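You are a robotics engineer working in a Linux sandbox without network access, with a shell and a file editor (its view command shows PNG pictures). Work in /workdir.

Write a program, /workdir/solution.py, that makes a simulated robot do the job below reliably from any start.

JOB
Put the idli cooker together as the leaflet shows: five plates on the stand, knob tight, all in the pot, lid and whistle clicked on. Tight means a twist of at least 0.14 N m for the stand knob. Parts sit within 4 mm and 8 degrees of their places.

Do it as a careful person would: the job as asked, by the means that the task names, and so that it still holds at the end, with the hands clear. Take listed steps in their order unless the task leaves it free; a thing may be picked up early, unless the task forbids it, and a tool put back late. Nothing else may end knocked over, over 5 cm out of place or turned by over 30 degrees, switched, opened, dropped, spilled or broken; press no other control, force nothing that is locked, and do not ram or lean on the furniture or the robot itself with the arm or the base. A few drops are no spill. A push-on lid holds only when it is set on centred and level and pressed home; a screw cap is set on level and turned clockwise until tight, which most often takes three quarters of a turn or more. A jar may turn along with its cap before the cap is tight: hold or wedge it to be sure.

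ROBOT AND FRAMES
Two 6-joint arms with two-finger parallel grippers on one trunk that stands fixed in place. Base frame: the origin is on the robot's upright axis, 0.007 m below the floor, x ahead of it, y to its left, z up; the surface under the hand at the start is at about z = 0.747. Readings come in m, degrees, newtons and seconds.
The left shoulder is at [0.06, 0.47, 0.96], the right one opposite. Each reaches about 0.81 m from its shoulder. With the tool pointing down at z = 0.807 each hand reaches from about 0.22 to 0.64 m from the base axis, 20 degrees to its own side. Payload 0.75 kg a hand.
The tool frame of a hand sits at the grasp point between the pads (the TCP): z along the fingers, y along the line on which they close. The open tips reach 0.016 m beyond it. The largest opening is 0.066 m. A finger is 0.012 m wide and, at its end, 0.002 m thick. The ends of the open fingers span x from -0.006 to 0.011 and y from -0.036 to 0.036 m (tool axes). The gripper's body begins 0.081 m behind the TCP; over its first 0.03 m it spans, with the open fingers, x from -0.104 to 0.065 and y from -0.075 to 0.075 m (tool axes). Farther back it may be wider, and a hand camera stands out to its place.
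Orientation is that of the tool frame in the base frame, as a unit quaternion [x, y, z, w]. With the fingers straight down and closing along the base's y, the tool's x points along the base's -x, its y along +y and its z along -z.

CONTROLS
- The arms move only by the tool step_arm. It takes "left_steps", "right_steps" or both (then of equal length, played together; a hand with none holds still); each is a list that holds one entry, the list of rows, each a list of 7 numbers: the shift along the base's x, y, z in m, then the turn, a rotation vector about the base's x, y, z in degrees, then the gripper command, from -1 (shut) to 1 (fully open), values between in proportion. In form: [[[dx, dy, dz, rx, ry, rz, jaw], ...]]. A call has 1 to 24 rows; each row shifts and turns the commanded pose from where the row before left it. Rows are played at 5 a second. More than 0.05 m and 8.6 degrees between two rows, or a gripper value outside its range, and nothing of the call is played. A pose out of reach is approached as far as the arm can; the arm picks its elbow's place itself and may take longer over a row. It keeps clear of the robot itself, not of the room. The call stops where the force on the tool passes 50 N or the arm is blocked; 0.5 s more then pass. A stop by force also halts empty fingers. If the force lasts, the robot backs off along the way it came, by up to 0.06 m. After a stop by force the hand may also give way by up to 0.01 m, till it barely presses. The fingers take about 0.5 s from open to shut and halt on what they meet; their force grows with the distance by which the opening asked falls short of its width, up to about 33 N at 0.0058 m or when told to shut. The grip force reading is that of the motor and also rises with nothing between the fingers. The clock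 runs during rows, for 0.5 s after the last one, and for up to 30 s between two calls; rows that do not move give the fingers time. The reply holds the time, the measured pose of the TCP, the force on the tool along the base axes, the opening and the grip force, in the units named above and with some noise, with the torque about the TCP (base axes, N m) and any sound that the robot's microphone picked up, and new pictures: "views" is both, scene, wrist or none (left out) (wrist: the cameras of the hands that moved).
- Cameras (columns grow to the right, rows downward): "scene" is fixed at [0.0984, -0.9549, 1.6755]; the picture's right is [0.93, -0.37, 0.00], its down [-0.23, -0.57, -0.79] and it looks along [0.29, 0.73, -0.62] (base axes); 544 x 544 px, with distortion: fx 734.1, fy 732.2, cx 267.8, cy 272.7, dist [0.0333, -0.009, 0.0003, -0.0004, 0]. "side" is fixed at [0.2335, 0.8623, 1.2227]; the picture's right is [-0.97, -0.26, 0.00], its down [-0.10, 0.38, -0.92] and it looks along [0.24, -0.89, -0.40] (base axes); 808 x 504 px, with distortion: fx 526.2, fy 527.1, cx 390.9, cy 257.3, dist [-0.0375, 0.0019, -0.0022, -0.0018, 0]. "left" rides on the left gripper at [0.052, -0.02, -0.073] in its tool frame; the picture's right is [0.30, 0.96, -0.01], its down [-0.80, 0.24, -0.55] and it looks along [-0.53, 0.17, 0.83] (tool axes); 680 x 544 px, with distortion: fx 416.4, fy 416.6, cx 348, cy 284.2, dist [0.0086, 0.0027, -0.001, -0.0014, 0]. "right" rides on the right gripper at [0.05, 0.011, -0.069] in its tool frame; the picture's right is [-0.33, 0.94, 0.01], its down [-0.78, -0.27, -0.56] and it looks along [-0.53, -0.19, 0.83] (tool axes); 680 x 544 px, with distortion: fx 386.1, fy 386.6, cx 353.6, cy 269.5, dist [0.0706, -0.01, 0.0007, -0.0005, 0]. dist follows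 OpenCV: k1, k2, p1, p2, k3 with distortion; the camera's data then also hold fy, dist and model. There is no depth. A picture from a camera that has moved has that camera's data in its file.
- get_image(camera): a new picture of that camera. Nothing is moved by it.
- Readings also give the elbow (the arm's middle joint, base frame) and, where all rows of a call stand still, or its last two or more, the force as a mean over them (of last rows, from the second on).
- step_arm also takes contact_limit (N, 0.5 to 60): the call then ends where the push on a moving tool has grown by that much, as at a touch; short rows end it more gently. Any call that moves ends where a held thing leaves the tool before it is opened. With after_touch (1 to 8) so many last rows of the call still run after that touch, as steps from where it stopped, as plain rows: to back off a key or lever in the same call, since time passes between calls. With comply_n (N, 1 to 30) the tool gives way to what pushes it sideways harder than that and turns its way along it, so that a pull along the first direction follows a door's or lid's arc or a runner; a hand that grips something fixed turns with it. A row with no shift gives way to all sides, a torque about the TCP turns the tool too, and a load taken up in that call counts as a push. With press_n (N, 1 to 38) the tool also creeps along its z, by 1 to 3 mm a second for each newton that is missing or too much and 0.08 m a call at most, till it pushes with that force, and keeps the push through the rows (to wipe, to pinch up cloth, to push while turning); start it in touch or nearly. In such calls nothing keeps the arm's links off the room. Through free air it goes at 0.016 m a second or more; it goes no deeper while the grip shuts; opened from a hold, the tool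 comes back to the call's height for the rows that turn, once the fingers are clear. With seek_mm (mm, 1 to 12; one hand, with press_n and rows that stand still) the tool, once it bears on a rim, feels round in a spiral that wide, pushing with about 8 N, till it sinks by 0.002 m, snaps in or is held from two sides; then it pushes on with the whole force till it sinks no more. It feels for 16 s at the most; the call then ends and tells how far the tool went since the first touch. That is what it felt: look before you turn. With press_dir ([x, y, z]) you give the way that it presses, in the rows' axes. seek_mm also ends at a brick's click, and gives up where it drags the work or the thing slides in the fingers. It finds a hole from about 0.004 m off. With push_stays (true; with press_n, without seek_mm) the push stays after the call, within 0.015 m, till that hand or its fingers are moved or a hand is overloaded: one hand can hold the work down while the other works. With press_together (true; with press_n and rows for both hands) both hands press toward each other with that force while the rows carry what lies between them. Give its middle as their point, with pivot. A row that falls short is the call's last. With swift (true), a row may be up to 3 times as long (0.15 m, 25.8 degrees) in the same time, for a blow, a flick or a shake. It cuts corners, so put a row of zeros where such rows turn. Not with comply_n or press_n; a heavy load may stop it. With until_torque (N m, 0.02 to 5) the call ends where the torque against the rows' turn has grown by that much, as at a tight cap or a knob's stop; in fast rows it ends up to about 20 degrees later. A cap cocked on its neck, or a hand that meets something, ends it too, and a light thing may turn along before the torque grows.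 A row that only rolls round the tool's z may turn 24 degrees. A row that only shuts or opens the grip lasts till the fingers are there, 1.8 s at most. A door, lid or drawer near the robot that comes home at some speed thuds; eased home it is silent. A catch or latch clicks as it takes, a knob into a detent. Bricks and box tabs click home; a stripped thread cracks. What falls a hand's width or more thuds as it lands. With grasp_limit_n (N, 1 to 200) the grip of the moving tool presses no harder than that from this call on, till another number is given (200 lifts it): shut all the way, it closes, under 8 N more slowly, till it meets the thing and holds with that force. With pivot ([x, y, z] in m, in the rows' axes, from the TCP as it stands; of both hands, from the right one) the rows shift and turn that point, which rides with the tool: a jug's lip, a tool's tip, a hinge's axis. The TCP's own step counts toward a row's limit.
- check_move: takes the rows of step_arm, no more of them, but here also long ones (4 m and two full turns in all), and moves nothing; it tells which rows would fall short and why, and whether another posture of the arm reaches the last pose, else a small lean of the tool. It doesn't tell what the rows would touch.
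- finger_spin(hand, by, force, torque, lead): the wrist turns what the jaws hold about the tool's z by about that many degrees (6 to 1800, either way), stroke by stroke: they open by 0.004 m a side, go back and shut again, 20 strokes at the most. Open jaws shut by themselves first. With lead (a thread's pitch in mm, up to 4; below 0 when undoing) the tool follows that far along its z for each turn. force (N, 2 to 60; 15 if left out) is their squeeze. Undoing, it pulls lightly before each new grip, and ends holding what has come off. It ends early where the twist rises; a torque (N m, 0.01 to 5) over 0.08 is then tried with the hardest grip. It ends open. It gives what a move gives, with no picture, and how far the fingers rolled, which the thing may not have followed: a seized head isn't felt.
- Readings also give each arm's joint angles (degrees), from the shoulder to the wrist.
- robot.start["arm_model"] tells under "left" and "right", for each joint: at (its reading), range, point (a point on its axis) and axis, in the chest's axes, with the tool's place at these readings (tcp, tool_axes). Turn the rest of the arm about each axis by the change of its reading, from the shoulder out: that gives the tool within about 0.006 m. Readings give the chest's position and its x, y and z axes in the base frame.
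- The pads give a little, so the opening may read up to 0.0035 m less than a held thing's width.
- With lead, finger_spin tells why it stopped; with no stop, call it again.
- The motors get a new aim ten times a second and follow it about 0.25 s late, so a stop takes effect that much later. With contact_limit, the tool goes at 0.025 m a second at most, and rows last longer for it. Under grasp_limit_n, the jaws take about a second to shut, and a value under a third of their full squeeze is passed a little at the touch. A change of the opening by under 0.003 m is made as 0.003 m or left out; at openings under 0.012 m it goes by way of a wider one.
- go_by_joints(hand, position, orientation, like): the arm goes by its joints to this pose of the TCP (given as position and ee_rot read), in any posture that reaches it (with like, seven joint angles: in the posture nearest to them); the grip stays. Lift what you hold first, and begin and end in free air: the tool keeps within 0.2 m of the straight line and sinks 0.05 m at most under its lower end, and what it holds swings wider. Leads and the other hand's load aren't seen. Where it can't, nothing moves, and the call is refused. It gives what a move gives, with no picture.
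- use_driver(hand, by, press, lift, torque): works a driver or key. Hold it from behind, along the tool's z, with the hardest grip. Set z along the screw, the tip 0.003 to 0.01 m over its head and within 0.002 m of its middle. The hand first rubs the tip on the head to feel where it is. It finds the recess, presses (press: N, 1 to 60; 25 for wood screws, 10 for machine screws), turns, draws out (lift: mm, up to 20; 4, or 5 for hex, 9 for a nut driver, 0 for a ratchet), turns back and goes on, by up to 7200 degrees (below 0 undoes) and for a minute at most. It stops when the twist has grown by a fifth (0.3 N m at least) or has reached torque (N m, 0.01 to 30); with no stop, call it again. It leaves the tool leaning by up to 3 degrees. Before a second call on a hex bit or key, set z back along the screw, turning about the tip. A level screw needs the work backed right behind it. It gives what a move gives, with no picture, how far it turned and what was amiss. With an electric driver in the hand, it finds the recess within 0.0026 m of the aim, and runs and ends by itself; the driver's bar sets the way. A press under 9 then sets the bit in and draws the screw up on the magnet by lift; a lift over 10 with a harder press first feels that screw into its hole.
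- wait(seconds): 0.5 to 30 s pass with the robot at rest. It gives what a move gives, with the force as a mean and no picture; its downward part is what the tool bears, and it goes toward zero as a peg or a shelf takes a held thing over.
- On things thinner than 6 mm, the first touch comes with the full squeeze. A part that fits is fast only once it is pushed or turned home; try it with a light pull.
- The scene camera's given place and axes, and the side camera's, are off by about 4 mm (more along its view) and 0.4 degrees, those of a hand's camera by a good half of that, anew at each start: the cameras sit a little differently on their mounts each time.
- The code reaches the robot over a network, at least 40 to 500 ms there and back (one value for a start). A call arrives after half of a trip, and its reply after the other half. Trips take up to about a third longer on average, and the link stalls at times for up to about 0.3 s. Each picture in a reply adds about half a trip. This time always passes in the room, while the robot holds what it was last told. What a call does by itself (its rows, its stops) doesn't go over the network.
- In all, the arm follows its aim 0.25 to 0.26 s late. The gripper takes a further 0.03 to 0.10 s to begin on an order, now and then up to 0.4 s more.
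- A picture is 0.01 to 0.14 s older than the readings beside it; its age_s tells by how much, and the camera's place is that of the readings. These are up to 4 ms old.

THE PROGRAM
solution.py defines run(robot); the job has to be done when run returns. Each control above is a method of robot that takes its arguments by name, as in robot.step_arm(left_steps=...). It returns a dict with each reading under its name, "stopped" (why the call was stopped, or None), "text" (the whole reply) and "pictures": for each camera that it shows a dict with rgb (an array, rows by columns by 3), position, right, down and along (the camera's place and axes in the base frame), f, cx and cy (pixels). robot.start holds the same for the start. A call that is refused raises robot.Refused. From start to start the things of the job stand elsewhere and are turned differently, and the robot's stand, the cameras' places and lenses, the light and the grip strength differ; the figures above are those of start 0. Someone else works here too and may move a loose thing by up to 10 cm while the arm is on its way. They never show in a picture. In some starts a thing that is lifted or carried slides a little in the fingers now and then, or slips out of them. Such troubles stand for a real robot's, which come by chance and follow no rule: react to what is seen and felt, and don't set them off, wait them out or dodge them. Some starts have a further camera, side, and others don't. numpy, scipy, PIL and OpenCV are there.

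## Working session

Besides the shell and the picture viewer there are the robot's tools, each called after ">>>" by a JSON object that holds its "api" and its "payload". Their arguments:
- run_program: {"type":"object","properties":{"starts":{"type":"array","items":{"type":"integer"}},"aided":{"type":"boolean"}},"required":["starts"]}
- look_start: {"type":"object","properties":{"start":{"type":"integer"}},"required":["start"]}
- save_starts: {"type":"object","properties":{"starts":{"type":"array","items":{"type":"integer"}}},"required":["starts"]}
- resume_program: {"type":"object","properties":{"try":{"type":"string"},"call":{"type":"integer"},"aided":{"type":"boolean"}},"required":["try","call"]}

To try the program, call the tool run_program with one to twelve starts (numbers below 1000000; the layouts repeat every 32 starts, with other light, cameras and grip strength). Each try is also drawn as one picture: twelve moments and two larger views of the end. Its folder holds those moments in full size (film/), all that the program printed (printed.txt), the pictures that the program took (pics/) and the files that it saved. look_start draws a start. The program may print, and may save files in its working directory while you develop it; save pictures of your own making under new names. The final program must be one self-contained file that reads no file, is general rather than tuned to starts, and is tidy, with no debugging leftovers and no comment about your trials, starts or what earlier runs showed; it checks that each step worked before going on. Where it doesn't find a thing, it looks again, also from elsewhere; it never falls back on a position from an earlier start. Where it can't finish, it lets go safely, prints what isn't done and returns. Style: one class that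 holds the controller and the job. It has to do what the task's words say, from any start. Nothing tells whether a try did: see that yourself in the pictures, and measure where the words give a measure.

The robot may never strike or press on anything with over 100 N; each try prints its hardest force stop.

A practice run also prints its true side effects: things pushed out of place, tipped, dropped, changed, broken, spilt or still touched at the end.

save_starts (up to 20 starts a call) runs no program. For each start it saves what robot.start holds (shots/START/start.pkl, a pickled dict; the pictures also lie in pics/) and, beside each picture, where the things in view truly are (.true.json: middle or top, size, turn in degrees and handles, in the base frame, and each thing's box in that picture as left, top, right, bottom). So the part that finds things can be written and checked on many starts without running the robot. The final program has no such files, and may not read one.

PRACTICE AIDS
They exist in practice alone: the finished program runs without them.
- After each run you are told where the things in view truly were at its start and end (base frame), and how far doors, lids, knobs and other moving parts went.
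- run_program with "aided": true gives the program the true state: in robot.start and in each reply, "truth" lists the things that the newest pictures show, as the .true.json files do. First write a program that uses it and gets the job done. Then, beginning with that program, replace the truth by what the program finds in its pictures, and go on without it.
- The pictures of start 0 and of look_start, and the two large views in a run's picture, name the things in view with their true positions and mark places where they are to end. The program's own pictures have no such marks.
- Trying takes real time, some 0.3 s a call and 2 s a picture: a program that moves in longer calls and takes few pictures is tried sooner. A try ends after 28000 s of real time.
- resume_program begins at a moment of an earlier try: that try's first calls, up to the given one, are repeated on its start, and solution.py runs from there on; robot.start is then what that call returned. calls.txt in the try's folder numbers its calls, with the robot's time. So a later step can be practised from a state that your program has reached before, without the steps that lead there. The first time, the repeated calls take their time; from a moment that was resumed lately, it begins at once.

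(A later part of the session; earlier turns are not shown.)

```bash
cd /workdir; cat src/p2*
```

```text
# ------------------------------------------------------------------ vision

def to_pixels(view, points):
    """Pixels of points given in the camera's frame."""
    depth = np.maximum(points[..., 2], 1e-3)
    x, y = points[..., 0] / depth, points[..., 1] / depth
    r = np.minimum(x * x + y * y, 3)
    k1, k2, p1, p2, k3 = view.dist
    radial = 1 + r * (k1 + r * (k2 + r * k3))
    a, b = np.clip(x, -2, 2), np.clip(y, -2, 2)
    return np.stack([x * radial + 2 * p1 * a * b + p2 * (r + 2 * a * a),
                     y * radial + p1 * (r + 2 * b * b) + 2 * p2 * a * b], -1) * view.focal + view.centre


def project(view, points):
    return to_pixels(view, apply(inv(view.pose), points))


def on_level(view, pixels, height):
    """Where the rays through the pixels meet the level plane at that height."""
    lens = np.array([[view.focal[0], 0, view.centre[0]], [0, view.focal[1], view.centre[1]], [0, 0, 1]])
    flat = cv2.undistortPoints(np.array(pixels, float).reshape(-1, 1, 2), lens, view.dist).reshape(-1, 2)
    rays = np.c_[flat, np.ones(len(flat))] @ view.pose[:3, :3].T
    return view.pose[:3, 3] + rays * ((height - view.pose[2, 3]) / np.minimum(rays[:, 2], -1e-3))[:, None]


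def dark_spots(rgb):
    """Column, row and size of each small dark spot on a lighter ground."""
    grey = rgb.astype(np.float32).mean(2)
    logs = np.log(grey + 12)
    sizes = (1.2, 1.7, 2.4, 3.4, 4.8, 6.8, 9.6)
    layers = []
    for size in sizes:
        soft = cv2.GaussianBlur(logs, (0, 0), size)
        xx, yy = cv2.Sobel(soft, -1, 2, 0, ksize=1), cv2.Sobel(soft, -1, 0, 2, ksize=1)
        xy = cv2.Sobel(soft, -1, 1, 1, ksize=3) / 4
        layers.append(size * size * ((xx + yy) / 2 - np.hypot((xx - yy) / 2, xy)))
    layers = np.array(layers)
    spots = []
    for layer, y, x in zip(*np.nonzero((layers == maximum_filter(layers, (3, 5, 5))) & (layers > 0.04))):
        size = sizes[layer]
        r = int(size * 2.2 + 1.5)
        if not (r <= x < grey.shape[1] - r and r <= y < grey.shape[0] - r):
            continue
        patch = grey[y - r:y + r + 1, x - r:x + r + 1]
        dy, dx = np.mgrid[-r:r + 1, -r:r + 1]
        reach = np.hypot(dx, dy)
        around = patch[(reach > r - 1) & (reach <= r + 0.3)]
        low, high = patch[reach <= size + 0.5].min(), np.median(around)
        if high < max(30, low + 5) or around.min() < low + 0.35 * (high - low):
            continue
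        weight = np.clip((around.min() - patch) / (around.min() - low) - 0.25, 0, 0.5) * (reach <= r)
        spot = [x + np.average(dx, weights=weight), y + np.average(dy, weights=weight), size]
        if all(np.hypot(spot[0] - other[0], spot[1] - other[1]) > other[2] or size > 2.5 * other[2] for other in spots):
            spots.append(spot)
    return np.array(spots).reshape(-1, 3)


def fit_pose(view, pose, points, pixels, normals, guess, spread, scale, noise, soft):
    """Robustly moves a pose till its model points meet the pixels along the normals.

    Gives the pose, the misses in pixels and the information matrix of the fit."""
    steps = np.vstack([np.zeros(6), np.eye(6) * 1e-6])
    back = inv(view.pose)
    for _ in range(6):
        seen = to_pixels(view, apply(back @ nudged(pose, steps), scale * points))
        misses = ((seen - pixels) * normals).sum(-1)
        slopes = (misses[1:] - misses[0]) / 1e-6
        weighted = slopes / (1 + (misses[0] / soft) ** 2) / noise**2
        info, last = weighted @ slopes.T, pose
        pull = weighted @ misses[0] + gap(pose, guess) / spread**2
        pose = nudged(pose, -np.linalg.solve(info + np.diag(spread**-2.0), pull))
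    return last, misses[0], info


def hole_marks(view, pose, scale, reach):
    """A plate's holes with the dark spots next to them, and which holes these are."""
    places = apply(pose, scale * HOLES)
    density = view.focal[0] / np.maximum(apply(inv(view.pose), places)[:, 2], 0.02)
    spots = np.vstack([view.spots, [0, 0, 0]])
    miss = norm(project(view, places)[:, None] - spots[:, :2], axis=2)
    size = np.maximum(HOLE_SIZES * density, 1.2)[:, None]
    miss[(spots[:, 2] > 2.1 * size) | (spots[:, 2] < 0.35 * size)] = np.inf
    hit = np.nonzero(miss.min(1) < np.maximum(reach * density, min(1.5, reach / (0.5 * MM))))[0]
    pixels = spots[miss.argmin(1)[hit], :2]
    return [np.repeat(HOLES[hit], 2, 0), np.repeat(pixels, 2, 0), np.tile(np.eye(2), (len(hit), 1))], hit


def match_holes(view, guess, scale, spread):
    """Fits a plate by its holes alone."""
    pose = guess
    for reach in (3.5 * MM, 2.5 * MM, 1.2 * MM):
        marks, hit = hole_marks(view, pose, scale, reach)
        if len(hit) < 4:
            return None
        density = view.focal[0] / norm(pose[:3, 3] - view.pose[:3, 3])
        pose, misses, info = fit_pose(view, pose, *marks, guess, spread, scale, SPOT_NOISE, reach * density / 2)
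    return Record(pose=pose, info=info, holes=hole_marks(view, pose, scale, 0.35 * MM)[1], miss=misses.std())


def find_plates(view, floor, scale):
    """All plates in a picture, starting from their rows of three holes."""
    if len(view.spots) < 6:
        return []
    spots = on_level(view, view.spots[:, :2], floor + FACE)
    spots = spots[(norm(spots - view.pose[:3, 3], axis=1) < 0.5) & (spots[:, 0] < 0.8), :2]
    if len(spots) < 6:
        return []
    tree, guesses = cKDTree(spots), []
    for i, j in tree.query_pairs(24 * MM):
        middle, along = (spots[i] + spots[j]) / 2, spots[j] - spots[i]
        if norm(along) < 14 * MM or tree.query(middle)[0] > 1.3 * MM:
            continue
        for out in (along, -along):
            centre = middle - out * 41.8 / 18.2
            for row in (120 * DEG, 240 * DEG):
                pose = upright([*centre, floor], np.arctan2(out[1], out[0]) - row)
                size = norm(along) / (18.2 * MM)
                near, which = tree.query(apply(pose, size * HOLES[:8])[:, :2])
                if len(set(which[near < 14 * MM])) >= 5:
                    eye = view.pose[:3, 3]
                    pose[:3, 3] = eye + (pose[:3, 3] + [0, 0, FACE] - eye) * scale / size - [0, 0, FACE]
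                    guesses.append((np.minimum(near, 10 * MM).sum(), pose, np.r_[out, 0] / norm(out)))
    spread = np.r_[np.full(3, 0.03), np.full(3, 0.25)]
    plates = []
    for _, pose, along in sorted(guesses, key=lambda g: g[0])[:40]:
        if any(apart(pose, p.pose) < 0.1 and len(p.holes) >= 8 for p in plates):
            continue
        across, pivot = np.cross([0, 0, 1], along), pose[:3, 3] + [0, 0, FACE] + along * 41.8 * MM * scale
        leans = np.array([a * along + b * across for a in LEANS for b in LEANS])
        tries = frame(pivot, rot(leans)) @ frame(-pivot) @ pose
        near = cKDTree(view.spots[:, :2]).query(project(view, apply(tries, scale * HOLES)))[0]
        plate = match_holes(view, tries[np.minimum(near, 8).sum(1).argmin()], scale, spread)
        if plate and len(plate.holes) >= 7 and tilt_of(plate.pose) < 30 * DEG:
            plates.append(plate)
    kept = []
    for plate in sorted(plates, key=lambda p: p.miss - len(p.holes)):
        if all(apart(plate.pose, other.pose) > 0.06 for other in kept):
            kept.append(plate)
    return kept


def colour_cast(rgb):
    """The camera's tint, from the lightest things in its picture that aren't burnt out."""
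    colours = rgb[rgb.max(2) < 250] + 1.0
    light = colours[colours.min(1) >= np.percentile(colours.min(1), 80)]
    return np.median(light / light.mean(1, keepdims=True), axis=0)


def tones(rgb):
    """Channels in which steel, anything but black plastic, the whistle and the board stand out."""
    r, g, b = np.moveaxis(np.log(cv2.GaussianBlur(rgb.astype(np.float32), (0, 0), 0.8) + 25), 2, 0)
    return {"steel": np.minimum(r, np.minimum(g, b)), "light": np.maximum(r, g) + 1.5 * abs(g - r),
            "red": r - np.maximum(g, b), "green": g - np.maximum(r, (r + b) / 2)}


def sample(image, pixels):
    pixels = np.asarray(pixels, np.float32)
    return cv2.remap(image, pixels[..., 0], pixels[..., 1], cv2.INTER_LINEAR)


def outline_marks(view, pose, outlines, scale, reach):
    """Points on a round thing's outlines with the edge pixels next to them and their normals,
    and how many of its points are in sight."""
    marks, in_sight = [], 0
    for tone, sign, circles in outlines:
        points = np.vstack([circle(radius * MM, z * MM, 90) for radius, z in circles])
        pixels = project(view, apply(pose, scale * points))
        normals = project(view, apply(pose @ upright([0, 0, 0], 0.01), scale * points)) - pixels
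        normals = normals[:, ::-1] * [-1, 1] / (norm(normals, axis=1)[:, None] + 1e-9)
        span = np.clip(reach * view.focal[0] / norm(apply(pose, scale * points) - view.pose[:3, 3], axis=1), 2.5, 40)
        lines = pixels[:, None] + (np.linspace(-1, 1, 41) * span[:, None])[..., None] * normals[:, None]
        keep = sample(view.clear, lines).all(1)
        if len(circles) > 1:
            keep &= np.isin(np.arange(len(points)), cv2.convexHull(pixels.astype(np.float32), returnPoints=False))
        values = sign * sample(view.tones[tone], lines)
        slopes = (values[:, 2:] - values[:, :-2]) * 10 / span[:, None]
        best = (slopes * np.hanning(79)[20:-20])[:, 1:-1].argmax(1) + 1
        a, b, c = (slopes[np.arange(len(best)), best + k] for k in (-1, 0, 1))
        offset = (best - 19 + np.clip((a - c) / np.minimum(2 * (a + c - 2 * b), -1e-9), -1, 1)) * span / 20
        found = keep & (b > 0.025) & (b >= np.maximum(a, c))
        marks.append((points[found], (pixels + offset[:, None] * normals)[found], normals[found]))
        in_sight += keep.sum()
    return [np.vstack(column) for column in zip(*marks)], in_sight


def hole_guesses(view, guess, scale):
    """Poses of a plate near the guess that bring the most of its holes onto dark spots."""
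    face = guess @ frame([0, 0, FACE * scale])
    local = Record(**{**vars(view), "pose": inv(face) @ view.pose})
    eye, holes = local.pose[:3, 3], scale * HOLES[:8, :2] @ [1, 1j]
    points = on_level(local, np.vstack([view.spots[:, :2], view.centre]), 0)[:-1]
    sizes = view.spots[:, 2] / np.maximum(HOLE_SIZES[0] * view.focal[0] / norm(points - eye, axis=1), 1.2)
    spots = points[(norm(points, axis=1) < 0.07) & (sizes > 0.35) & (sizes < 1.7), :2][:40] @ [1, 1j]
    (i, j), (a, b) = np.triu_indices(len(spots), 1), np.nonzero(1 - np.eye(8))
    factors = (spots[i] - spots[j] + 1e-9)[:, None] / (holes[a] - holes[b])
    centres = spots[i][:, None] - factors * holes[a]
    shifts = eye + (np.stack([centres.real, centres.imag, 0 * centres.real], -1) - eye) / abs(factors)[..., None]
    near = norm(shifts, axis=-1) < 0.018
    factors, centres, shifts = factors[near], centres[near], shifts[near]
    misses = abs((centres[:, None] + factors[:, None] * holes)[..., None] - spots).min(2, initial=1)
    costs = (np.minimum(misses / (3 * MM), 1) ** 2).sum(1) + 60 * norm(shifts, axis=1) + 0.2 * abs(np.angle(factors))
    chosen = []
    for k in np.argsort(costs)[:30]:
        if all(abs(np.angle(factors[k] / factors[other])) > 20 * DEG for other in chosen):
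            chosen.append(k)
    return [guess @ upright(shifts[k], np.angle(factors[k])) for k in chosen[:3]]


def refine(view, kind, pose, guess, scale, spread, reaches, by_holes=False):
    """Moves a thing's pose onto the edges near its outlines, looking ever closer to them."""
    holes = []
    for reach in reaches:
        marks, in_sight = outline_marks(view, pose, OUTLINES[kind], scale, reach)
        edges = len(marks[0])
        if by_holes:
            spots, holes = hole_marks(view, pose, scale, reach)
            marks = [np.vstack([a] + 8 * [b]) for a, b in zip(marks, spots)]
            guess, spread = guess @ upright([0, 0, 0], yaw_of(inv(guess) @ pose)), np.r_[spread[:5], 10 * DEG]
        if len(holes) < 2 if by_holes else edges < 12:
            return None
        density = view.focal[0] / norm(apply(pose, scale * marks[0]) - view.pose[:3, 3], axis=1).mean()
        pose, misses, info = fit_pose(view, pose, *marks, guess, spread, scale, EDGE_NOISE, max(0.4, reach * density / 4))
    count = np.sum(abs(misses[:edges]) < max(0.7, 0.4 * MM * density))
    holes = hole_marks(view, pose, scale, 0.6 * MM)[1] if by_holes else []
    return Record(pose=pose, info=info, holes=holes, count=count + 10 * len(holes), share=count / max(in_sight, 1))


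def match(view, kind, guess, scale, spread, slack=6 * MM, expected=True):
    """The fit of a thing near the guess, or None. Less proof will do right where it is expected."""
    fit = refine(view, kind, guess, guess, scale, spread, (slack, 0.6 * slack, 2.5 * MM, 1.2 * MM))
    if kind == "plate":
        starts = hole_guesses(view, guess, scale)
        if fit and norm(gap(fit.pose, guess) / spread_of(4, 4, 2)) > 1:
            starts += hole_guesses(view, fit.pose, scale)
        fits = [refine(view, kind, start, guess, scale, spread, (3 * MM, 2 * MM, 1.2 * MM), True) for start in starts]
        fits = [fit for fit in fits if fit and len(fit.holes) >= 2 and fit.share + 0.15 * len(fit.holes) >= 0.7]
        return max(fits, key=lambda fit: fit.count - 4 * abs(gap(fit.pose, guess)[5]), default=None)
    proof = 0.6 if fit and expected and apart(fit.pose, guess) < 3 * MM else 1
    return fit if fit and fit.share >= proof * LEAST_SHARE[kind] and fit.count >= proof * 36 else None


def handle_scores(view, pose, scale):
    """How well the pot's black handles show at every third degree of its turn."""
    bars = np.array([[92, y, 1, 0] for y in np.linspace(-16, 16, 7)]
                    + [[x, y, 0, 1] for x in (80, 85, 90) for y in (-21, 21)])
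    turned = upright(pose[:3, 3], np.arange(0, 360, 3) * DEG)
    pixels = [project(view, apply(turned, np.c_[bars[:, :2] + aside * bars[:, 2:], np.full(13, 125)] * MM * scale))
              for aside in (-7.5, 0, 7.5)]
    inner, bar, outer = (sample(view.tones["light"], p) for p in pixels)
    darker = np.clip(np.minimum(inner, outer) - bar, 0, 0.6) * sample(view.clear, pixels[1])
    return darker.reshape(2, 60, -1).sum((0, 2))


def ground_pixels(view, height):
    """The pixels that show the counter's cells at that height, and which cells are in sight."""
    pixels = project(view, np.dstack([GROUND, np.full(GROUND.shape[:2], height)]))
    return pixels, sample(view.clear, pixels) > 0


def find_rings(view, kind, floor, scale):
    """Likely places of a steel thing, from the circles in the picture."""
    score = 0
    for tone, sign, (*_, (radius, height)) in OUTLINES[kind][:2]:
        pixels, in_sight = ground_pixels(view, floor + height * MM * scale)
        flat = cv2.GaussianBlur(sample(view.tones[tone], pixels), (0, 0), 0.7)
        slope = cv2.Sobel(flat, -1, 1, 0) + 1j * cv2.Sobel(flat, -1, 0, 1)
        strength = abs(slope) / (abs(slope) + 0.25) * cv2.erode(in_sight.astype(np.uint8), np.ones((5, 5)))
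        down, across = np.mgrid[-44:45, -44:45]
        ring = np.exp(-0.5 * (np.hypot(across, down) - radius * MM * scale / CELL) ** 2 / 0.7**2)
        for order, part in product((1, 3), (np.cos, np.sin)):
            kernel = sign * ring / ring.sum() * part(order * np.arctan2(down, across))
            score += cv2.filter2D((strength * part(order * np.angle(slope))).astype(np.float32), -1, kernel)
    peaks = np.nonzero((score == cv2.dilate(score, np.ones((15, 15)))) & (score > 0.15))
    return [frame([*xy, floor]) for xy in GROUND[peaks][np.argsort(-score[peaks])[:5]]]


def find_blobs(view, kind, floor, scale):
    """Likely places of the black knob or the red whistle, from the patches in the picture."""
    tone, sign, circles = OUTLINES[kind][0]
    pixels, in_sight = ground_pixels(view, floor + 11 * MM)
    flat = -sign * sample(view.tones[tone], pixels)
    size = circles[1][0] * MM * scale / CELL
    reach = np.hypot(*np.mgrid[-18:19, -18:19]) / size
    inside = cv2.blur(flat, (int(size) | 1,) * 2)
    around = np.sort([np.roll(flat, (int(x), int(y)), (0, 1)) for x, y, _ in circle(2.1 * size, 0, 12).round()], 0)[-3]
    score = cv2.GaussianBlur(inside - around, (0, 0), size / 3) * cv2.erode(in_sight.astype(np.uint8), np.uint8(reach < 1))
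    peaks = np.nonzero((score == cv2.dilate(score, np.ones((15, 15)))) & (score > 0.2))
    return [frame([*xy, floor]) for xy in GROUND[peaks][np.argsort(-score[peaks])[:12]]]


def likely_places(view, kind, floor, scale):
    if kind in ("knob", "whistle"):
        return find_blobs(view, kind, floor, scale)
    by_holes = [plate.pose for plate in find_plates(view, floor, scale)] if kind == "plate" else []
    return by_holes + find_rings(view, kind, floor, scale)


def find_board(views, height, inside):
    """The outline of the green board that lies under the given points."""
    seen, green = np.zeros((2,) + GROUND.shape[:2])
    for view in views:
        pixels, in_sight = ground_pixels(view, height)
        in_sight &= norm(GROUND - view.pose[:2, 3], axis=2) < 1.5 * (view.pose[2, 3] - height)
        seen += in_sight
        green += in_sight & (sample(view.tones["green"], pixels) > 0.13)
    mask = cv2.morphologyEx(np.uint8(green > 0.55 * seen), cv2.MORPH_OPEN, np.ones((5, 5)))
    count, labels = cv2.connectedComponents(mask)
    patches = [GROUND[labels == label] for label in range(1, count)]
    near = [p for p in patches if len(p) > 150 and cKDTree(p).query(inside)[0].min() < 0.09]
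    return cv2.convexHull(np.vstack(near or [inside]).astype(np.float32))[:, 0]
```

```bash
cd /workdir; cat src/p4*
```

```text
class IdliCooker:
    """Controls the two arms and does the job."""

    def __init__(self, robot):
        self.robot = robot
        self.left, self.right = self.arms = [read_arm(robot.start, hand) for hand in ("left", "right")]
        self.things = [Record(kind=kind, name=name, pose=None, parts=[], base=None) for kind, name in (
            ("pot", "pot"), ("lid", "lid"), ("stand", "stand"), ("knob", "knob"), ("whistle", "whistle"),
            *(("plate", f"plate {number}") for number in range(1, 6)))]
        self.pot, self.lid, self.stand, self.knob, self.whistle, *self.plates = self.things
        self.scale, self.board, self.outline, self.lane, self.tight = 1.0, 0.755, None, None, False
        self.sightings, self.stack, self.strays, self.snaps = [], [], [], 0
        self.read(robot.start)
        for arm in self.arms:
            arm.faults, arm.slack = np.zeros(len(FAULT_SPREAD)), np.array([0, 0.2, 0.15, 0, 0, 0]) * DEG
            arm.aim = arm.q - sag(arm, arm.q) + arm.slack
            arm.jaw, arm.held, arm.eased = 1.0, None, None
            arm.cast = colour_cast(np.asarray(robot.start["pictures"][arm.name]["rgb"]))
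            self.view_of(arm, robot.start)

    # ------------------------------------------------------------ readings

    def call(self, control, **arguments):
        reply = getattr(self.robot, control)(**arguments)
        self.read(reply)
        return reply

    def read(self, reply):
        self.snaps += any(sound in str(reply.get("heard")) for sound in ("snap", "click"))
        for arm in self.arms:
            if arm.name + "_position" in reply:
                arm.q = np.radians(reply[arm.name + "_joint angles"])[JOINTS]
                arm.reading = frame(reply[arm.name + "_position"],
                                    Rotation.from_quat(reply[arm.name + "_ee_rot"]).as_matrix())
                arm.opening = reply[arm.name + "_width"]
                arm.push, arm.twist = reply[arm.name + "_ft_force"][2], reply[arm.name + "_torque"][2]

    def tool(self, arm):
        """Where the tool truly is."""
        return true_tool(arm, arm.q, arm.faults) @ inv(chain(arm, arm.q)[0]) @ arm.reading

    def view_of(self, arm, reply):
        """A hand camera's picture with all that is needed to measure in it."""
        picture = reply["pictures"][arm.name]
        axes = np.array([picture["right"], picture["down"], picture["along"]]).T
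        camera = frame(picture["position"], rot(rotvec(axes)))
        arm.mount = inv(arm.reading) @ camera
        view = Record(arm=arm, q=arm.q.copy(), mount=inv(chain(arm, arm.q)[0]) @ camera,
                      rgb=np.ascontiguousarray(picture["rgb"], np.uint8),
                      focal=np.array([picture["f"], picture.get("fy", picture["f"])]),
                      centre=np.array([picture["cx"], picture["cy"]]),
                      dist=np.array(picture.get("dist", np.zeros(5)), float))
        view.spots, view.tones = dark_spots(view.rgb), tones(view.rgb / arm.cast)
        view.clear = np.ones(view.rgb.shape[:2], np.uint8)
        view.pose = nudged(arm.mount, arm.faults[:6])
        for side in (-1, 1):
            outline = cv2.convexHull(project(view, finger_corners(arm.opening, side)[:30]).astype(np.int32))
            cv2.fillConvexPoly(view.clear, outline, 0)
        view.clear = cv2.erode(view.clear, np.ones((9, 9), np.uint8))
        return self.placed(view)

    def placed(self, view):
        """The view with its camera where the newest calibration puts it."""
        view.pose = true_tool(view.arm, view.q, view.arm.faults) @ nudged(view.mount, view.arm.faults[:6])
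        return view

    def look(self, arm):
        still = [[[0.0] * 6 + [arm.jaw]]]
        return self.view_of(arm, self.call("step_arm", views="wrist", **{arm.name + "_steps": still}))

    # -------------------------------------------------------------- motion

    def play(self, arm, aims, **options):
        """Sends the joints' aims as rows. Tells whether all of them were played."""
        for first in range(0, len(aims), 24):
            part = aims[first:first + 24]
            poses = chain(arm, np.vstack([arm.aim, part]))[0]
            rows = np.c_[gap(poses[1:], poses[:-1]) / [1, 1, 1, DEG, DEG, DEG], np.full(len(part), arm.jaw)]
            before = arm.aim - arm.q + sag(arm, arm.q)
            reply = self.call("step_arm", **{arm.name + "_steps": [rows.tolist()]}, **options)
            arm.aim, limit = part[-1], friction(arm, arm.q)
            arm.slack = np.clip(arm.slack + arm.aim - arm.q + sag(arm, arm.q) - before, -limit, limit)
            if reply["stopped"] or any("out of reach" in key for key in reply):
                arm.aim, arm.slack = arm.q, np.clip(sag(arm, arm.q), -limit, limit)
                return False
        return True

    def follow(self, arm, path, speed, **options):
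        """Moves the joints along a path (changes from where they are), leading them by their friction."""
        tips = chain(arm, arm.q + path)[0]
        steps = gap(tips[1:], tips[:-1])
        effort = np.maximum.reduce([norm(steps[:, :3], axis=1) / (0.2 * speed), norm(steps[:, 3:], axis=1) / (6 * DEG),
                                    abs(np.diff(path, axis=0)).max(1) / (8 * DEG)])
        progress = np.r_[0, np.cumsum(effort)]
        count = int(np.ceil(progress[-1] + min(progress[-1], 3) + 1e-9))
        paces = np.minimum(np.minimum(np.arange(1, count + 1), np.arange(count, 0, -1)), 4)
        times = np.cumsum(paces) / paces.sum() * progress[-1]
        lead, last, aims = arm.slack.copy(), np.zeros(6), [arm.aim]
        for change in np.array([np.interp(times, progress, column) for column in path.T]).T:
            moving = abs(change - last) > 0.03 * DEG
            lead[moving] = (friction(arm, arm.q + change) * np.sign(change - last))[moving]
            last[moving] = change[moving]
            aim = arm.aim + change + lead - arm.slack + sag(arm, arm.q) - sag(arm, arm.q + change)
            step = gap(*chain(arm, [aim, aims[-1]])[0])
            pieces = 1 + int(max(norm(step[:3]) / 0.047, norm(step[3:]) / (8.2 * DEG)))
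            aims += list(np.linspace(aims[-1], aim, pieces + 1)[1:])
        return self.play(arm, np.array(aims[1:]), **options)

    def trace(self, arm, poses, speed, **options):
        q = joints_for(arm, poses)
        return self.follow(arm, q - q[0], speed, **options)

    def straight(self, arm, goal, speed=0.08, **options):
        return self.trace(arm, glide(self.tool(arm), goal), speed, **options)

    def nudge(self, arm, step):
        """Makes one small move of the tool."""
        return self.follow(arm, np.array([np.zeros(6), np.linalg.solve(jacobian(arm, arm.q), step)]), 0.04)

    def settle(self, arm, goal, within=0.7 * MM):
        """Corrects the pose in small steps till the tool rests at the goal."""
        lag = 0
        for _ in range(9):
            before = self.tool(arm)
            miss = gap(goal, before)
            if norm(miss[:2]) < within and abs(miss[2]) < 1.7 * within and norm(miss[3:]) < within * 15:
                return
            self.nudge(arm, 0.8 * miss)
            lag = lag + 0.8 * miss[:3] - gap(self.tool(arm), before)[:3]
            if norm(lag) > 15 * MM:
                self.nudge(arm, np.r_[-lag, 0, 0, 0])
                raise RuntimeError("something is in the hand's way")

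    def lower(self, arm, goal, step=2.5 * MM):
        """Feels its way down to the goal. Tells whether it came to bear on something first."""
        stalls = 0
        while stalls < 3:
            here = self.tool(arm)
            miss = gap(goal, here)
            if miss[2] > -0.7 * MM:
                arm.eased = None
                return False
            down = min(step, max(-miss[2], 1.2 * MM))
            if not stalls:
                arm.eased = arm.aim - arm.q, arm.slack
            if not (self.bear(arm, 2.5) if stalls else self.nudge(arm, np.r_[miss[:2] / 2, -down, miss[3:] / 2])):
                break
            sunk = here[2, 3] - self.tool(arm)[2, 3]
            stalls = 0 if sunk > (1.2 * MM if stalls else 0.5 * down) else stalls + 1
        self.check_hold(arm)
        return True

    def bear(self, arm, force):
        """Leads the joints just so far as adds this much force straight down."""
        return self.play(arm, [arm.aim - force * GIVE * jacobian(arm, arm.q)[2]])

    def press(self, arm, force):
        """Bears down with that force, or till something snaps in."""
        arm.eased, snaps, height = arm.eased or (arm.aim - arm.q, arm.slack), self.snaps, self.tool(arm)[2, 3]
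        for _ in range(20):
            missing = force + FRICTION_PUSH - arm.push
            if missing < 0 or self.snaps > snaps or self.tool(arm)[2, 3] < height - 0.012:
                break
            if not self.bear(arm, np.clip(0.6 * missing, 2, 5)):
                break

    def ease(self, arm):
        """Takes off the push and the twist with which the hand bears on something."""
        if arm.eased:
            lead, slack = arm.eased
            self.play(arm, np.linspace(arm.aim, arm.q + lead, 6)[1:])
            arm.slack, arm.eased = slack, None

    def roll(self, arm, angle, step, **options):
        """Turns the last joint to that angle. Tells whether it got there."""
        aims = np.tile(arm.aim, (2 + int(abs(angle - arm.aim[5]) / step), 1))
        aims[:, 5] = np.linspace(arm.aim[5], angle, len(aims))
        return self.play(arm, aims[1:], **options)

    def set_opening(self, arm, opening):
        jaw = float(np.clip(2 * opening / FULL_OPENING - 1, -1, 1))
        if jaw != arm.jaw:
            arm.jaw = jaw
            self.play(arm, np.tile(arm.aim, (4, 1)))

    def check_hold(self, arm):
        if arm.held and arm.opening < 0.55 * arm.width:
            thing, arm.held = arm.held, None
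            self.move(thing, self.tool(arm) @ arm.grip)
            raise self.astray(thing, "slipped out of the fingers")

    def astray(self, thing, how):
        """Notes that the thing has to be looked for, and gives the setback to raise."""
        if all(thing is not stray for stray in self.strays):
            self.strays.append(thing)
        return RuntimeError(f"the {thing.kind} {how}")

    # ------------------------------------------------------------ planning

    def move(self, thing, pose):
        """Notes a thing's new pose, and that of all that is on it."""
        for part in thing.parts:
            self.move(part, pose @ inv(thing.pose) @ part.pose)
        thing.pose = pose

    def family(self, thing):
        """The thing and all that is on it."""
        return [thing] + [member for part in thing.parts for member in self.family(part)] if thing else []

    def others(self, *things):
        left_out = {member.name for thing in things for member in self.family(thing)}
        return [thing for thing in self.things if thing.pose is not None and thing.name not in left_out]

    def cylinders(self, things):
        """The things' bulk as rows of x, y, radius and top in the base frame."""
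        rows = []
        for thing in things:
            for x, y, radius, foot, top in np.array(BULK[thing.kind]) * MM * self.scale:
                ends = apply(thing.pose, [[x, y, foot], [x, y, top]])
                rows.append([*ends.mean(0)[:2], radius + norm(ends[1, :2] - ends[0, :2]) / 2,
                             ends[:, 2].max() + radius * np.sin(tilt_of(thing.pose))])
        return np.array(rows).reshape(-1, 4)

    def skin(self, thing):
        """Points on the outside of a thing and of all that is on it, in its own frame."""
        points = []
        for member in self.family(thing):
            for x, y, radius, foot, top in np.array(BULK[member.kind]) * MM * self.scale:
                for z in np.linspace(foot, top, 2 + int((top - foot) / 0.04)):
                    points.append(apply(member.pose, circle(radius, z, 6 + int(radius / 0.003)) + [x, y, 0]))
        return apply(inv(thing.pose), np.vstack(points))

    def inset(self, xy):
        """How far inside the board's edge a point lies."""
        return 0.1 if self.outline is None else cv2.pointPolygonTest(self.outline, tuple(map(float, xy)), True)

    def floor(self, xy):
        return self.board - BOARD_THICKNESS * (self.inset(xy) < -3 * MM)

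    def room(self, poses, points, things):
        """Least distance of points that ride with a pose from the things and from what stands
        behind the board, for each pose."""
        cloud = apply(poses, points)
        back = 0.66 if self.outline is None else self.outline[:, 0].max() + 0.02
        least = back + 0.5 * (cloud[..., 2] - self.board) - cloud[..., 0]
        for x, y, radius, top in self.cylinders(things):
            out, up = np.hypot(cloud[..., 0] - x, cloud[..., 1] - y) - radius, cloud[..., 2] - top
            least = np.minimum(least, np.where(np.minimum(out, up) > 0, np.hypot(out, up), np.maximum(out, up)))
        return least.min(-1)

    def crossings(self, arm, start, end):
        """Ways from one pose to another: straight, turning the other way, by the joints, or bent aside."""
        for turn in (0, 2 * np.pi, -2 * np.pi):
            yield glide(start, end, turn)
        way = true_tool(arm, np.linspace(*joints_for(arm, np.array([start, end])), 40), arm.faults)
        aside = np.cross(end[:3, 3] - start[:3, 3], [0, 0, 1]) / max(apart(start, end), 0.2)
        for bend in (0, 0.05, -0.05, 0.1, -0.1, 0.15, -0.15) if arm.held else (0,):
            yield frame(np.outer(bend * np.sin(np.linspace(0, np.pi, 40)), aside)) @ way

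    def route(self, arm, goal):
        """Poses from here to the goal: up no farther than needed, across, and down."""
        start, points, things = self.tool(arm), hand_points(arm.opening), self.others(arm.held)
        if arm.held:
            points = np.vstack([points, apply(arm.grip, self.skin(arm.held))])
        ends = self.room(np.array([start, goal]), points, things)
        best, best_room = None, -0.012
        for height in max(start[2, 3], goal[2, 3]) + np.arange(0, 0.25, 0.025):
            tops = []
            for end in (start, goal):
                inward = np.r_[(arm.shoulder - end[:3, 3])[:2], 0]
                options = frame(np.linspace(0, 0.3, 21)[:, None] * inward) @ raised(end, height - end[2, 3])
                need = min(leeway(arm, joints_for(arm, end)), 18 * DEG if arm.held else 3 * DEG) - 0.5 * DEG
                tops.append(options[np.argmax(np.minimum(leeway(arm, joints_for(arm, options)), need))])
            for way in self.crossings(arm, *tops):
                poses = np.concatenate([glide(start, tops[0]), way, glide(tops[1], goal)])
                q = joints_for(arm, poses)
                spare = leeway(arm, q)
                need = min(spare[0], spare[-1], 10 * DEG if arm.held else 0) - DEG
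                if spare.min() < need or abs(np.diff(q, axis=0)).max() > 25 * DEG:
                    continue
                from_ends = norm(poses[:, None, :3, 3] - np.array([start, goal])[:, :3, 3], axis=2)
< truncated lines 284-339 >
...ip_costs(self, arm, thing, pose, grips, opening, base=None):
        """What speaks against each grip with the thing at that pose."""
        room = self.room(pose @ grips, hand_points(opening), self.others(thing, base))
        heavy = thing is self.pot or len(thing.parts) > 2
        return self.effort(arm, pose @ grips, heavy) + np.where(room > 2 * MM, 100 * np.maximum(0.012 - room, 0), np.inf)

    def unease(self, thing, spots, without=None):
        """By how much spots are too far for the left hand to work upright on the thing, or too cramped."""
        reach = norm(spots - self.left.shoulder[:2], axis=-1)
        worst = np.maximum(reach - WORKING_REACH[thing.kind], 0.33 - reach)
        for other in self.others(thing, without):
            spacing = SPACINGS[thing.kind].get(other.kind)
            if spacing and not other.base:
                worst = np.maximum(worst, spacing * self.scale - norm(spots - other.pose[:2, 3], axis=-1))
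        return np.maximum(worst, self.in_lane(thing, spots)) if self.tight else worst

    def in_lane(self, thing, spots):
        """By how much the thing would be in the way by which the pot is to come."""
        if self.lane is None or "lane" not in SPACINGS[thing.kind]:
            return np.full(spots.shape[:-1], -1.0)
        return SPACINGS[thing.kind]["lane"] * self.scale - cKDTree(self.lane).query(spots)[0]

    def plan_lane(self):
        """The pot's way along the board's front, from where the left hand takes it over to where it is filled."""
        spots = self.board_spots(RIM_RADIUS + 0.01)
        left, right = (norm(spots - arm.shoulder[:2], axis=1) for arm in self.arms)
        cost = np.maximum(right, 0.58) + 5 * np.maximum(0.135 - norm(spots - self.whistle.pose[:2, 3], axis=1), 0)
        berth = spots[np.argmin(cost + 3 * np.maximum(left - 0.44, 0))]
        return np.linspace(spots[np.argmin(cost + 3 * abs(left - 0.6) + 0.2 * norm(spots - berth, axis=1))], berth, 8)

    def board_spots(self, margin):
        return np.array([xy for xy in GROUND[::5, ::5].reshape(-1, 2) if self.inset(xy) > margin])

    def free_spots(self, thing):
        """Spots on the board where the thing has room, and how much."""
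        radius = BULK["plate" if thing is self.stand else thing.kind][0][2] * MM * self.scale
        spots = self.board_spots(0.6 * radius + 0.02)
        bulk = self.cylinders(self.others(thing))
        room = (norm(spots[:, None] - bulk[:, :2], axis=2) - bulk[:, 2]).min(1) - radius
        return spots[room > 7 * MM], room[room > 7 * MM]

    def plan_drop(self, arm, thing, grips, taking):
        """The cost, the grip and the pose for putting the thing down at the handiest spot in the arm's reach."""
        spots, room = self.free_spots(thing)
        unease = self.unease(thing, spots)
        worth = (np.where(unease > -4 * MM, 2 + 8 * unease, 20 * np.maximum(unease + 0.025, 0))
                 + norm(spots - thing.pose[:2, 3], axis=1) + 25 * np.maximum(0.03 - room, 0)
                 + np.clip(50 * (self.in_lane(thing, spots) + 0.015), 0, 1.2))
        for stray in self.strays:
            worth += 30 * np.maximum(0.25 - norm(spots - stray.pose[:2, 3], axis=1), 0)
        if not arm.held:
            gain = max(self.unease(thing, thing.pose[:2, 3]) - 0.03, -4 * MM) - unease
            worth[(gain < 0) | (norm(spots - thing.pose[:2, 3], axis=1) < 0.03)] = np.inf
        order = np.argsort(worth + 10 * np.maximum(norm(spots - arm.shoulder[:2], axis=1) - 0.6, 0))
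        best, opening, skin = (np.inf, None, None), self.grips(thing)[1], self.skin(thing)
        for i in np.r_[order[:6], order[6:280:7]]:
            poses = upright([*spots[i], self.board], TURNS)
            if worth[i] + taking.min() < best[0] and np.isfinite(self.effort(arm, poses[:, None] @ grips)).any():
                costs = worth[i] + taking + self.grip_costs(arm, thing, poses[:, None], grips, opening)
                costs[self.room(poses, skin, self.others(thing)) < 6 * MM] = np.inf
                turn, grip = np.unravel_index(costs.argmin(), costs.shape)
                if costs.min() < best[0]:
                    best = costs.min(), grips[grip], poses[turn]
        return best

    def plan_shift(self, thing):
        """The cost, the grip, the new pose and the arm by which the thing best comes toward a handy spot."""
        grips, opening, _ = self.grips(thing)
        plans, tilts = [(np.inf,)], grips[:, 2, 2].round(3)
        for arm in self.arms:
            taking = self.grip_costs(arm, thing, thing.pose, grips, opening)
            choice = [i for tilt in set(tilts) for i in np.argsort(taking + 99 * (tilts != tilt))[:3] if taking[i] < np.inf]
            if choice:
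                plans.append((*self.plan_drop(arm, thing, grips[choice], taking[choice]), arm))
        return min(plans, key=lambda plan: plan[0])

    def plan_fit(self, thing, base, heights, turns, tilts):
        """The cost, the left hand's grip and the best of the turns for taking the thing down
        through these heights on the base."""
        grips, opening, _ = self.grips(thing, tilts)
        poses = [upright(base.pose[:3, 3] + [0, 0, height], turns)[:, None] for height in heights]
        costs = (self.grip_costs(self.left, thing, thing.pose, grips, opening)
                 + np.max([self.grip_costs(self.left, thing, pose, grips, opening, base.base or base) for pose in poses], 0))
        turn, grip = np.unravel_index(costs.argmin(), costs.shape)
        return costs.min(), grips[grip], turns[turn]

    # -------------------------------------------------------------- seeing

    def viewpoint(self, arm, target, distance, turn, tilt, lowest):
        """A free pose from which the hand's camera sees the target, near a wished turn and tilt."""
        heading = np.arctan2(*(target - arm.shoulder)[1::-1]) + turn
        turns, tilts, stretch = np.array(list(product(TURNS, np.arange(-30, 41, 10) * DEG, (1, 1.2, 1.45, 1.75)))).T
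        camera = nudged(arm.mount, arm.faults[:6])
        axes = hand_axes(heading + turns, tilts)
        spot = apply(camera, np.outer(distance * stretch, [0, -0.27, 0.96]))
        poses = frame(target - (axes @ spot[..., None])[..., 0], axes)
        cost = abs(turns) + 1.5 * abs(tilts - tilt) + 2.5 * (stretch - 1)
        cost[(leeway(arm, joints_for(arm, poses)) < 5 * DEG) | (poses[:, 2, 3] < self.board + lowest)] = np.inf
        for i in np.argsort(cost)[:np.isfinite(cost).sum()]:
            if (self.room(poses[i], hand_points(FULL_OPENING), self.others()) > 0.025
                    and not self.behind_pot((poses[i] @ camera)[:3, 3], target)):
                return poses[i]
        return None

    def behind_pot(self, eye, point):
        if self.pot.pose is None:
            return False
        ray = apply(inv(self.pot.pose), np.linspace(point, eye, 30))
        inside = (norm(ray[:, :2], axis=1) < RIM_RADIUS + 0.01) & (ray[:, 2] < RIM + 0.01)
        return inside.any() and not inside[0]

    def look_at(self, arm, target, distance, turn=0.0, tilt=0.0, lowest=0.2):
        """A picture of the target, or None where the arm finds no place to take it from."""
        self.make_way(arm)
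        pose = self.viewpoint(arm, np.asarray(target, float), distance, turn, tilt, lowest)
        if pose is None or self.route(arm, pose) is None:
            return None
        self.travel(arm, pose)
        self.set_opening(arm, FULL_OPENING)
        return self.look(arm)

    def face(self, thing):
        """The part by which a thing shows from above."""
        if thing is self.stand and self.stack:
            return self.stack[-1]
        return self.lid if self.lid.base is thing else thing

    def vacant(self, thing, pose):
        """Whether the thing could stand at this pose, given where all else is."""
        radius = BULK[thing.kind][0][2]
        return thing.base is not None or self.inset(pose[:2, 3]) > -0.17 and pose[0, 3] < 0.72 and all(
            apart(pose, other.pose) > 0.8 * max(radius, BULK[other.kind][0][2]) * MM for other in self.others(thing))

    def spot(self, view, thing, face=None):
        """The fit of the thing's face in the picture: where it was, or else anywhere."""
        face = face or self.face(thing)
        spread = spread_of(*LOOSENESS[face.kind])
        lift = 0 if face is thing else face.pose[2, 3] - self.floor(thing.pose[:2, 3])
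        for expected in (True, False)[thing.pose is None:]:
            guesses = [face.pose] if expected else [
                guess if face.kind == "plate" else raised(guess, self.floor(guess[:2, 3]) - self.board)
                for guess in likely_places(view, face.kind, self.board + lift, self.scale) if self.vacant(thing, guess)]
            fits = [fit for guess in guesses if (fit := match(view, face.kind, guess, self.scale, spread, expected=expected))
                    and (face is thing or abs(fit.pose[2, 3] - self.floor(fit.pose[:2, 3]) - lift) < 8 * MM)]
            if fits:
                return max(fits, key=lambda fit: fit.count)
        return None

    def sight(self, view, thing, face=None):
        """Notes where the picture shows the thing. Tells whether it shows it."""
        face = face or self.face(thing)
        fit = view and self.spot(view, thing, face)
        if not fit:
            return False
        if face is not thing:
            was, now = (upright([*pose[:2, 3], self.floor(pose[:2, 3])], yaw_of(pose)) for pose in (face.pose, fit.pose))
            self.move(thing, now @ inv(was) @ thing.pose)
        elif thing is self.pot and not thing.parts:
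            scores = handle_scores(view, fit.pose, self.scale)
            if thing.pose is None or apart(thing.pose, fit.pose) > 0.02:
                thing.handles = 0
            turn = 3 * DEG * scores.argmax() if scores.max() >= min(thing.handles, 4) else yaw_of(thing.pose)
            thing.handles = max(thing.handles, scores.max())
            fit.pose = upright(fit.pose[:3, 3], turn)
        self.move(face, fit.pose)
        return True

    def search(self, thing):
        """Looks for the thing, first where it was last and then all over the counter."""
        spots = list(product((0.33, 0.53), np.linspace(-0.3, 0.6, 6)))
        if thing.pose is not None:
            last = thing.pose[:2, 3]
            spots = [last] + sorted(spots, key=lambda xy: norm(xy - last))
        height = self.board + 0.5 * RIM * (thing is self.pot or bool(thing.parts))
        for turn, xy in [(-50, spots[0]), *product((0, 70), spots)]:
            arm = self.left if xy[1] > -0.04 else self.right
            if self.sight(self.look_at(arm, [*xy, height], 0.3, turn * DEG), thing):
                return
        raise RuntimeError(f"the {thing.kind} is nowhere to be seen")

    def locate(self, thing):
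        """Measures the thing's place from close by."""
        for turn in (0, 60, -60):
            target = self.face(thing).pose[:3, 3] + [0, 0, RIM * (self.face(thing) is self.pot)]
            if self.sight(self.look_at(self.left, target, 0.21, turn * DEG, lowest=0.15), thing):
                if norm(thing.pose[:2, 3] - target[:2]) < 0.03:
                    return
            elif turn:
                self.search(thing)
        raise RuntimeError(f"the {thing.kind} can't be made out")

    def study(self, view):
        """Adds what a picture shows of the large parts to the map and to the calibration."""
        def note(thing, fit, noise):
            relative = inv(view.pose) @ fit.pose
            relative[:3, 3] /= self.scale
            self.sightings.append(Record(arm=view.arm, q=view.q, mount=view.mount, relative=relative, thing=thing,
                                         weight=whitener(fit.info, noise * SIGHTING_NOISE)))

        def adjust():
            self.scale, self.board = calibrate(self.arms, self.sightings, self.scale, self.board)
            self.placed(view)

        first = len(self.sightings)
        for fit in find_plates(view, self.board, self.scale):
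            plate = min(self.plates, key=lambda plate: 0.105 if plate.pose is None else apart(plate.pose, fit.pose))
            if 1 in fit.holes and 4 in fit.holes:
                plate.pose = fit.pose if plate.pose is None else plate.pose
                note(plate, fit, 1)
        adjust()
        for thing in (self.pot, self.lid, self.stand):
            if self.sight(view, thing):
                fit = match(view, thing.kind, thing.pose, self.scale, spread_of(20, 20, 4), 3 * MM, False)
                if fit and fit.count > 60:
                    note(thing, fit, 8)
        adjust()
        for new in self.sightings[first:]:
            if norm(apply(view.pose, self.scale * new.relative[:3, 3])[:2] - new.thing.pose[:2, 3]) > 0.015:
                self.sightings = [old for old in self.sightings if old is new or old.thing is not new.thing]
                adjust()
        return view

    def survey(self):
        """Finds the parts and the board, and learns how the arms and their cameras are off."""
        def study(arm, xy, *how, **options):
            view = self.look_at(arm, [*xy, self.board], *how, **options)
            views.extend([self.study(view)] if view else [])

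        def nearest(arm, things):
            spots = [thing.pose[:2, 3] for thing in things if thing.pose is not None]
            return sorted(spots, key=lambda xy: norm(xy - arm.shoulder[:2]))

        views = []
        for xy in ((0.38, 0.25), (0.36, 0.05), (0.54, 0.12), (0.54, 0.42), (0.34, 0.46)):
            study(self.left, xy, 0.33)
        for xy in nearest(self.right, self.plates)[:1] + [(0.35, -0.02), (0.56, -0.05), (0.55, -0.22), (0.35, -0.25)]:
            study(self.right, xy, 0.33)
        for thing in (self.pot, self.stand, self.lid, *self.plates):
            if thing.pose is None:
                self.search(thing)
        marks = nearest(self.right, self.plates)[:1] + nearest(self.right, [self.lid])
        for i, (turn, tilt) in enumerate([(0, 20), (-130, 0), (50, 10), (-60, 20), (-50, 10), (70, -20), (0, 35), (140, 10)]):
            study(self.right, marks[i % 2], 0.22, turn * DEG, tilt * DEG, lowest=0.07)
        marks = nearest(self.left, self.plates)
        for i, (turn, tilt) in enumerate([(-140, 0), (-70, 20), (-20, -20), (0, 30), (30, 20), (90, 25), (140, -20), (150, 10)]):
            study(self.left, marks[i % 5], 0.21, turn * DEG, tilt * DEG, lowest=0.07)
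        views = [self.placed(view) for view in views]
        self.outline = find_board(views, self.board, np.array(nearest(self.left, self.things)))
        for thing in (self.knob, self.whistle):
            fits = [fit for view in views if (fit := self.spot(view, thing))]
            if fits:
                thing.pose = max(fits, key=lambda a: a.count + sum(b.count for b in fits if apart(a.pose, b.pose) < 0.012)).pose
            else:
                self.search(thing)
        self.lane = self.plan_lane()
```

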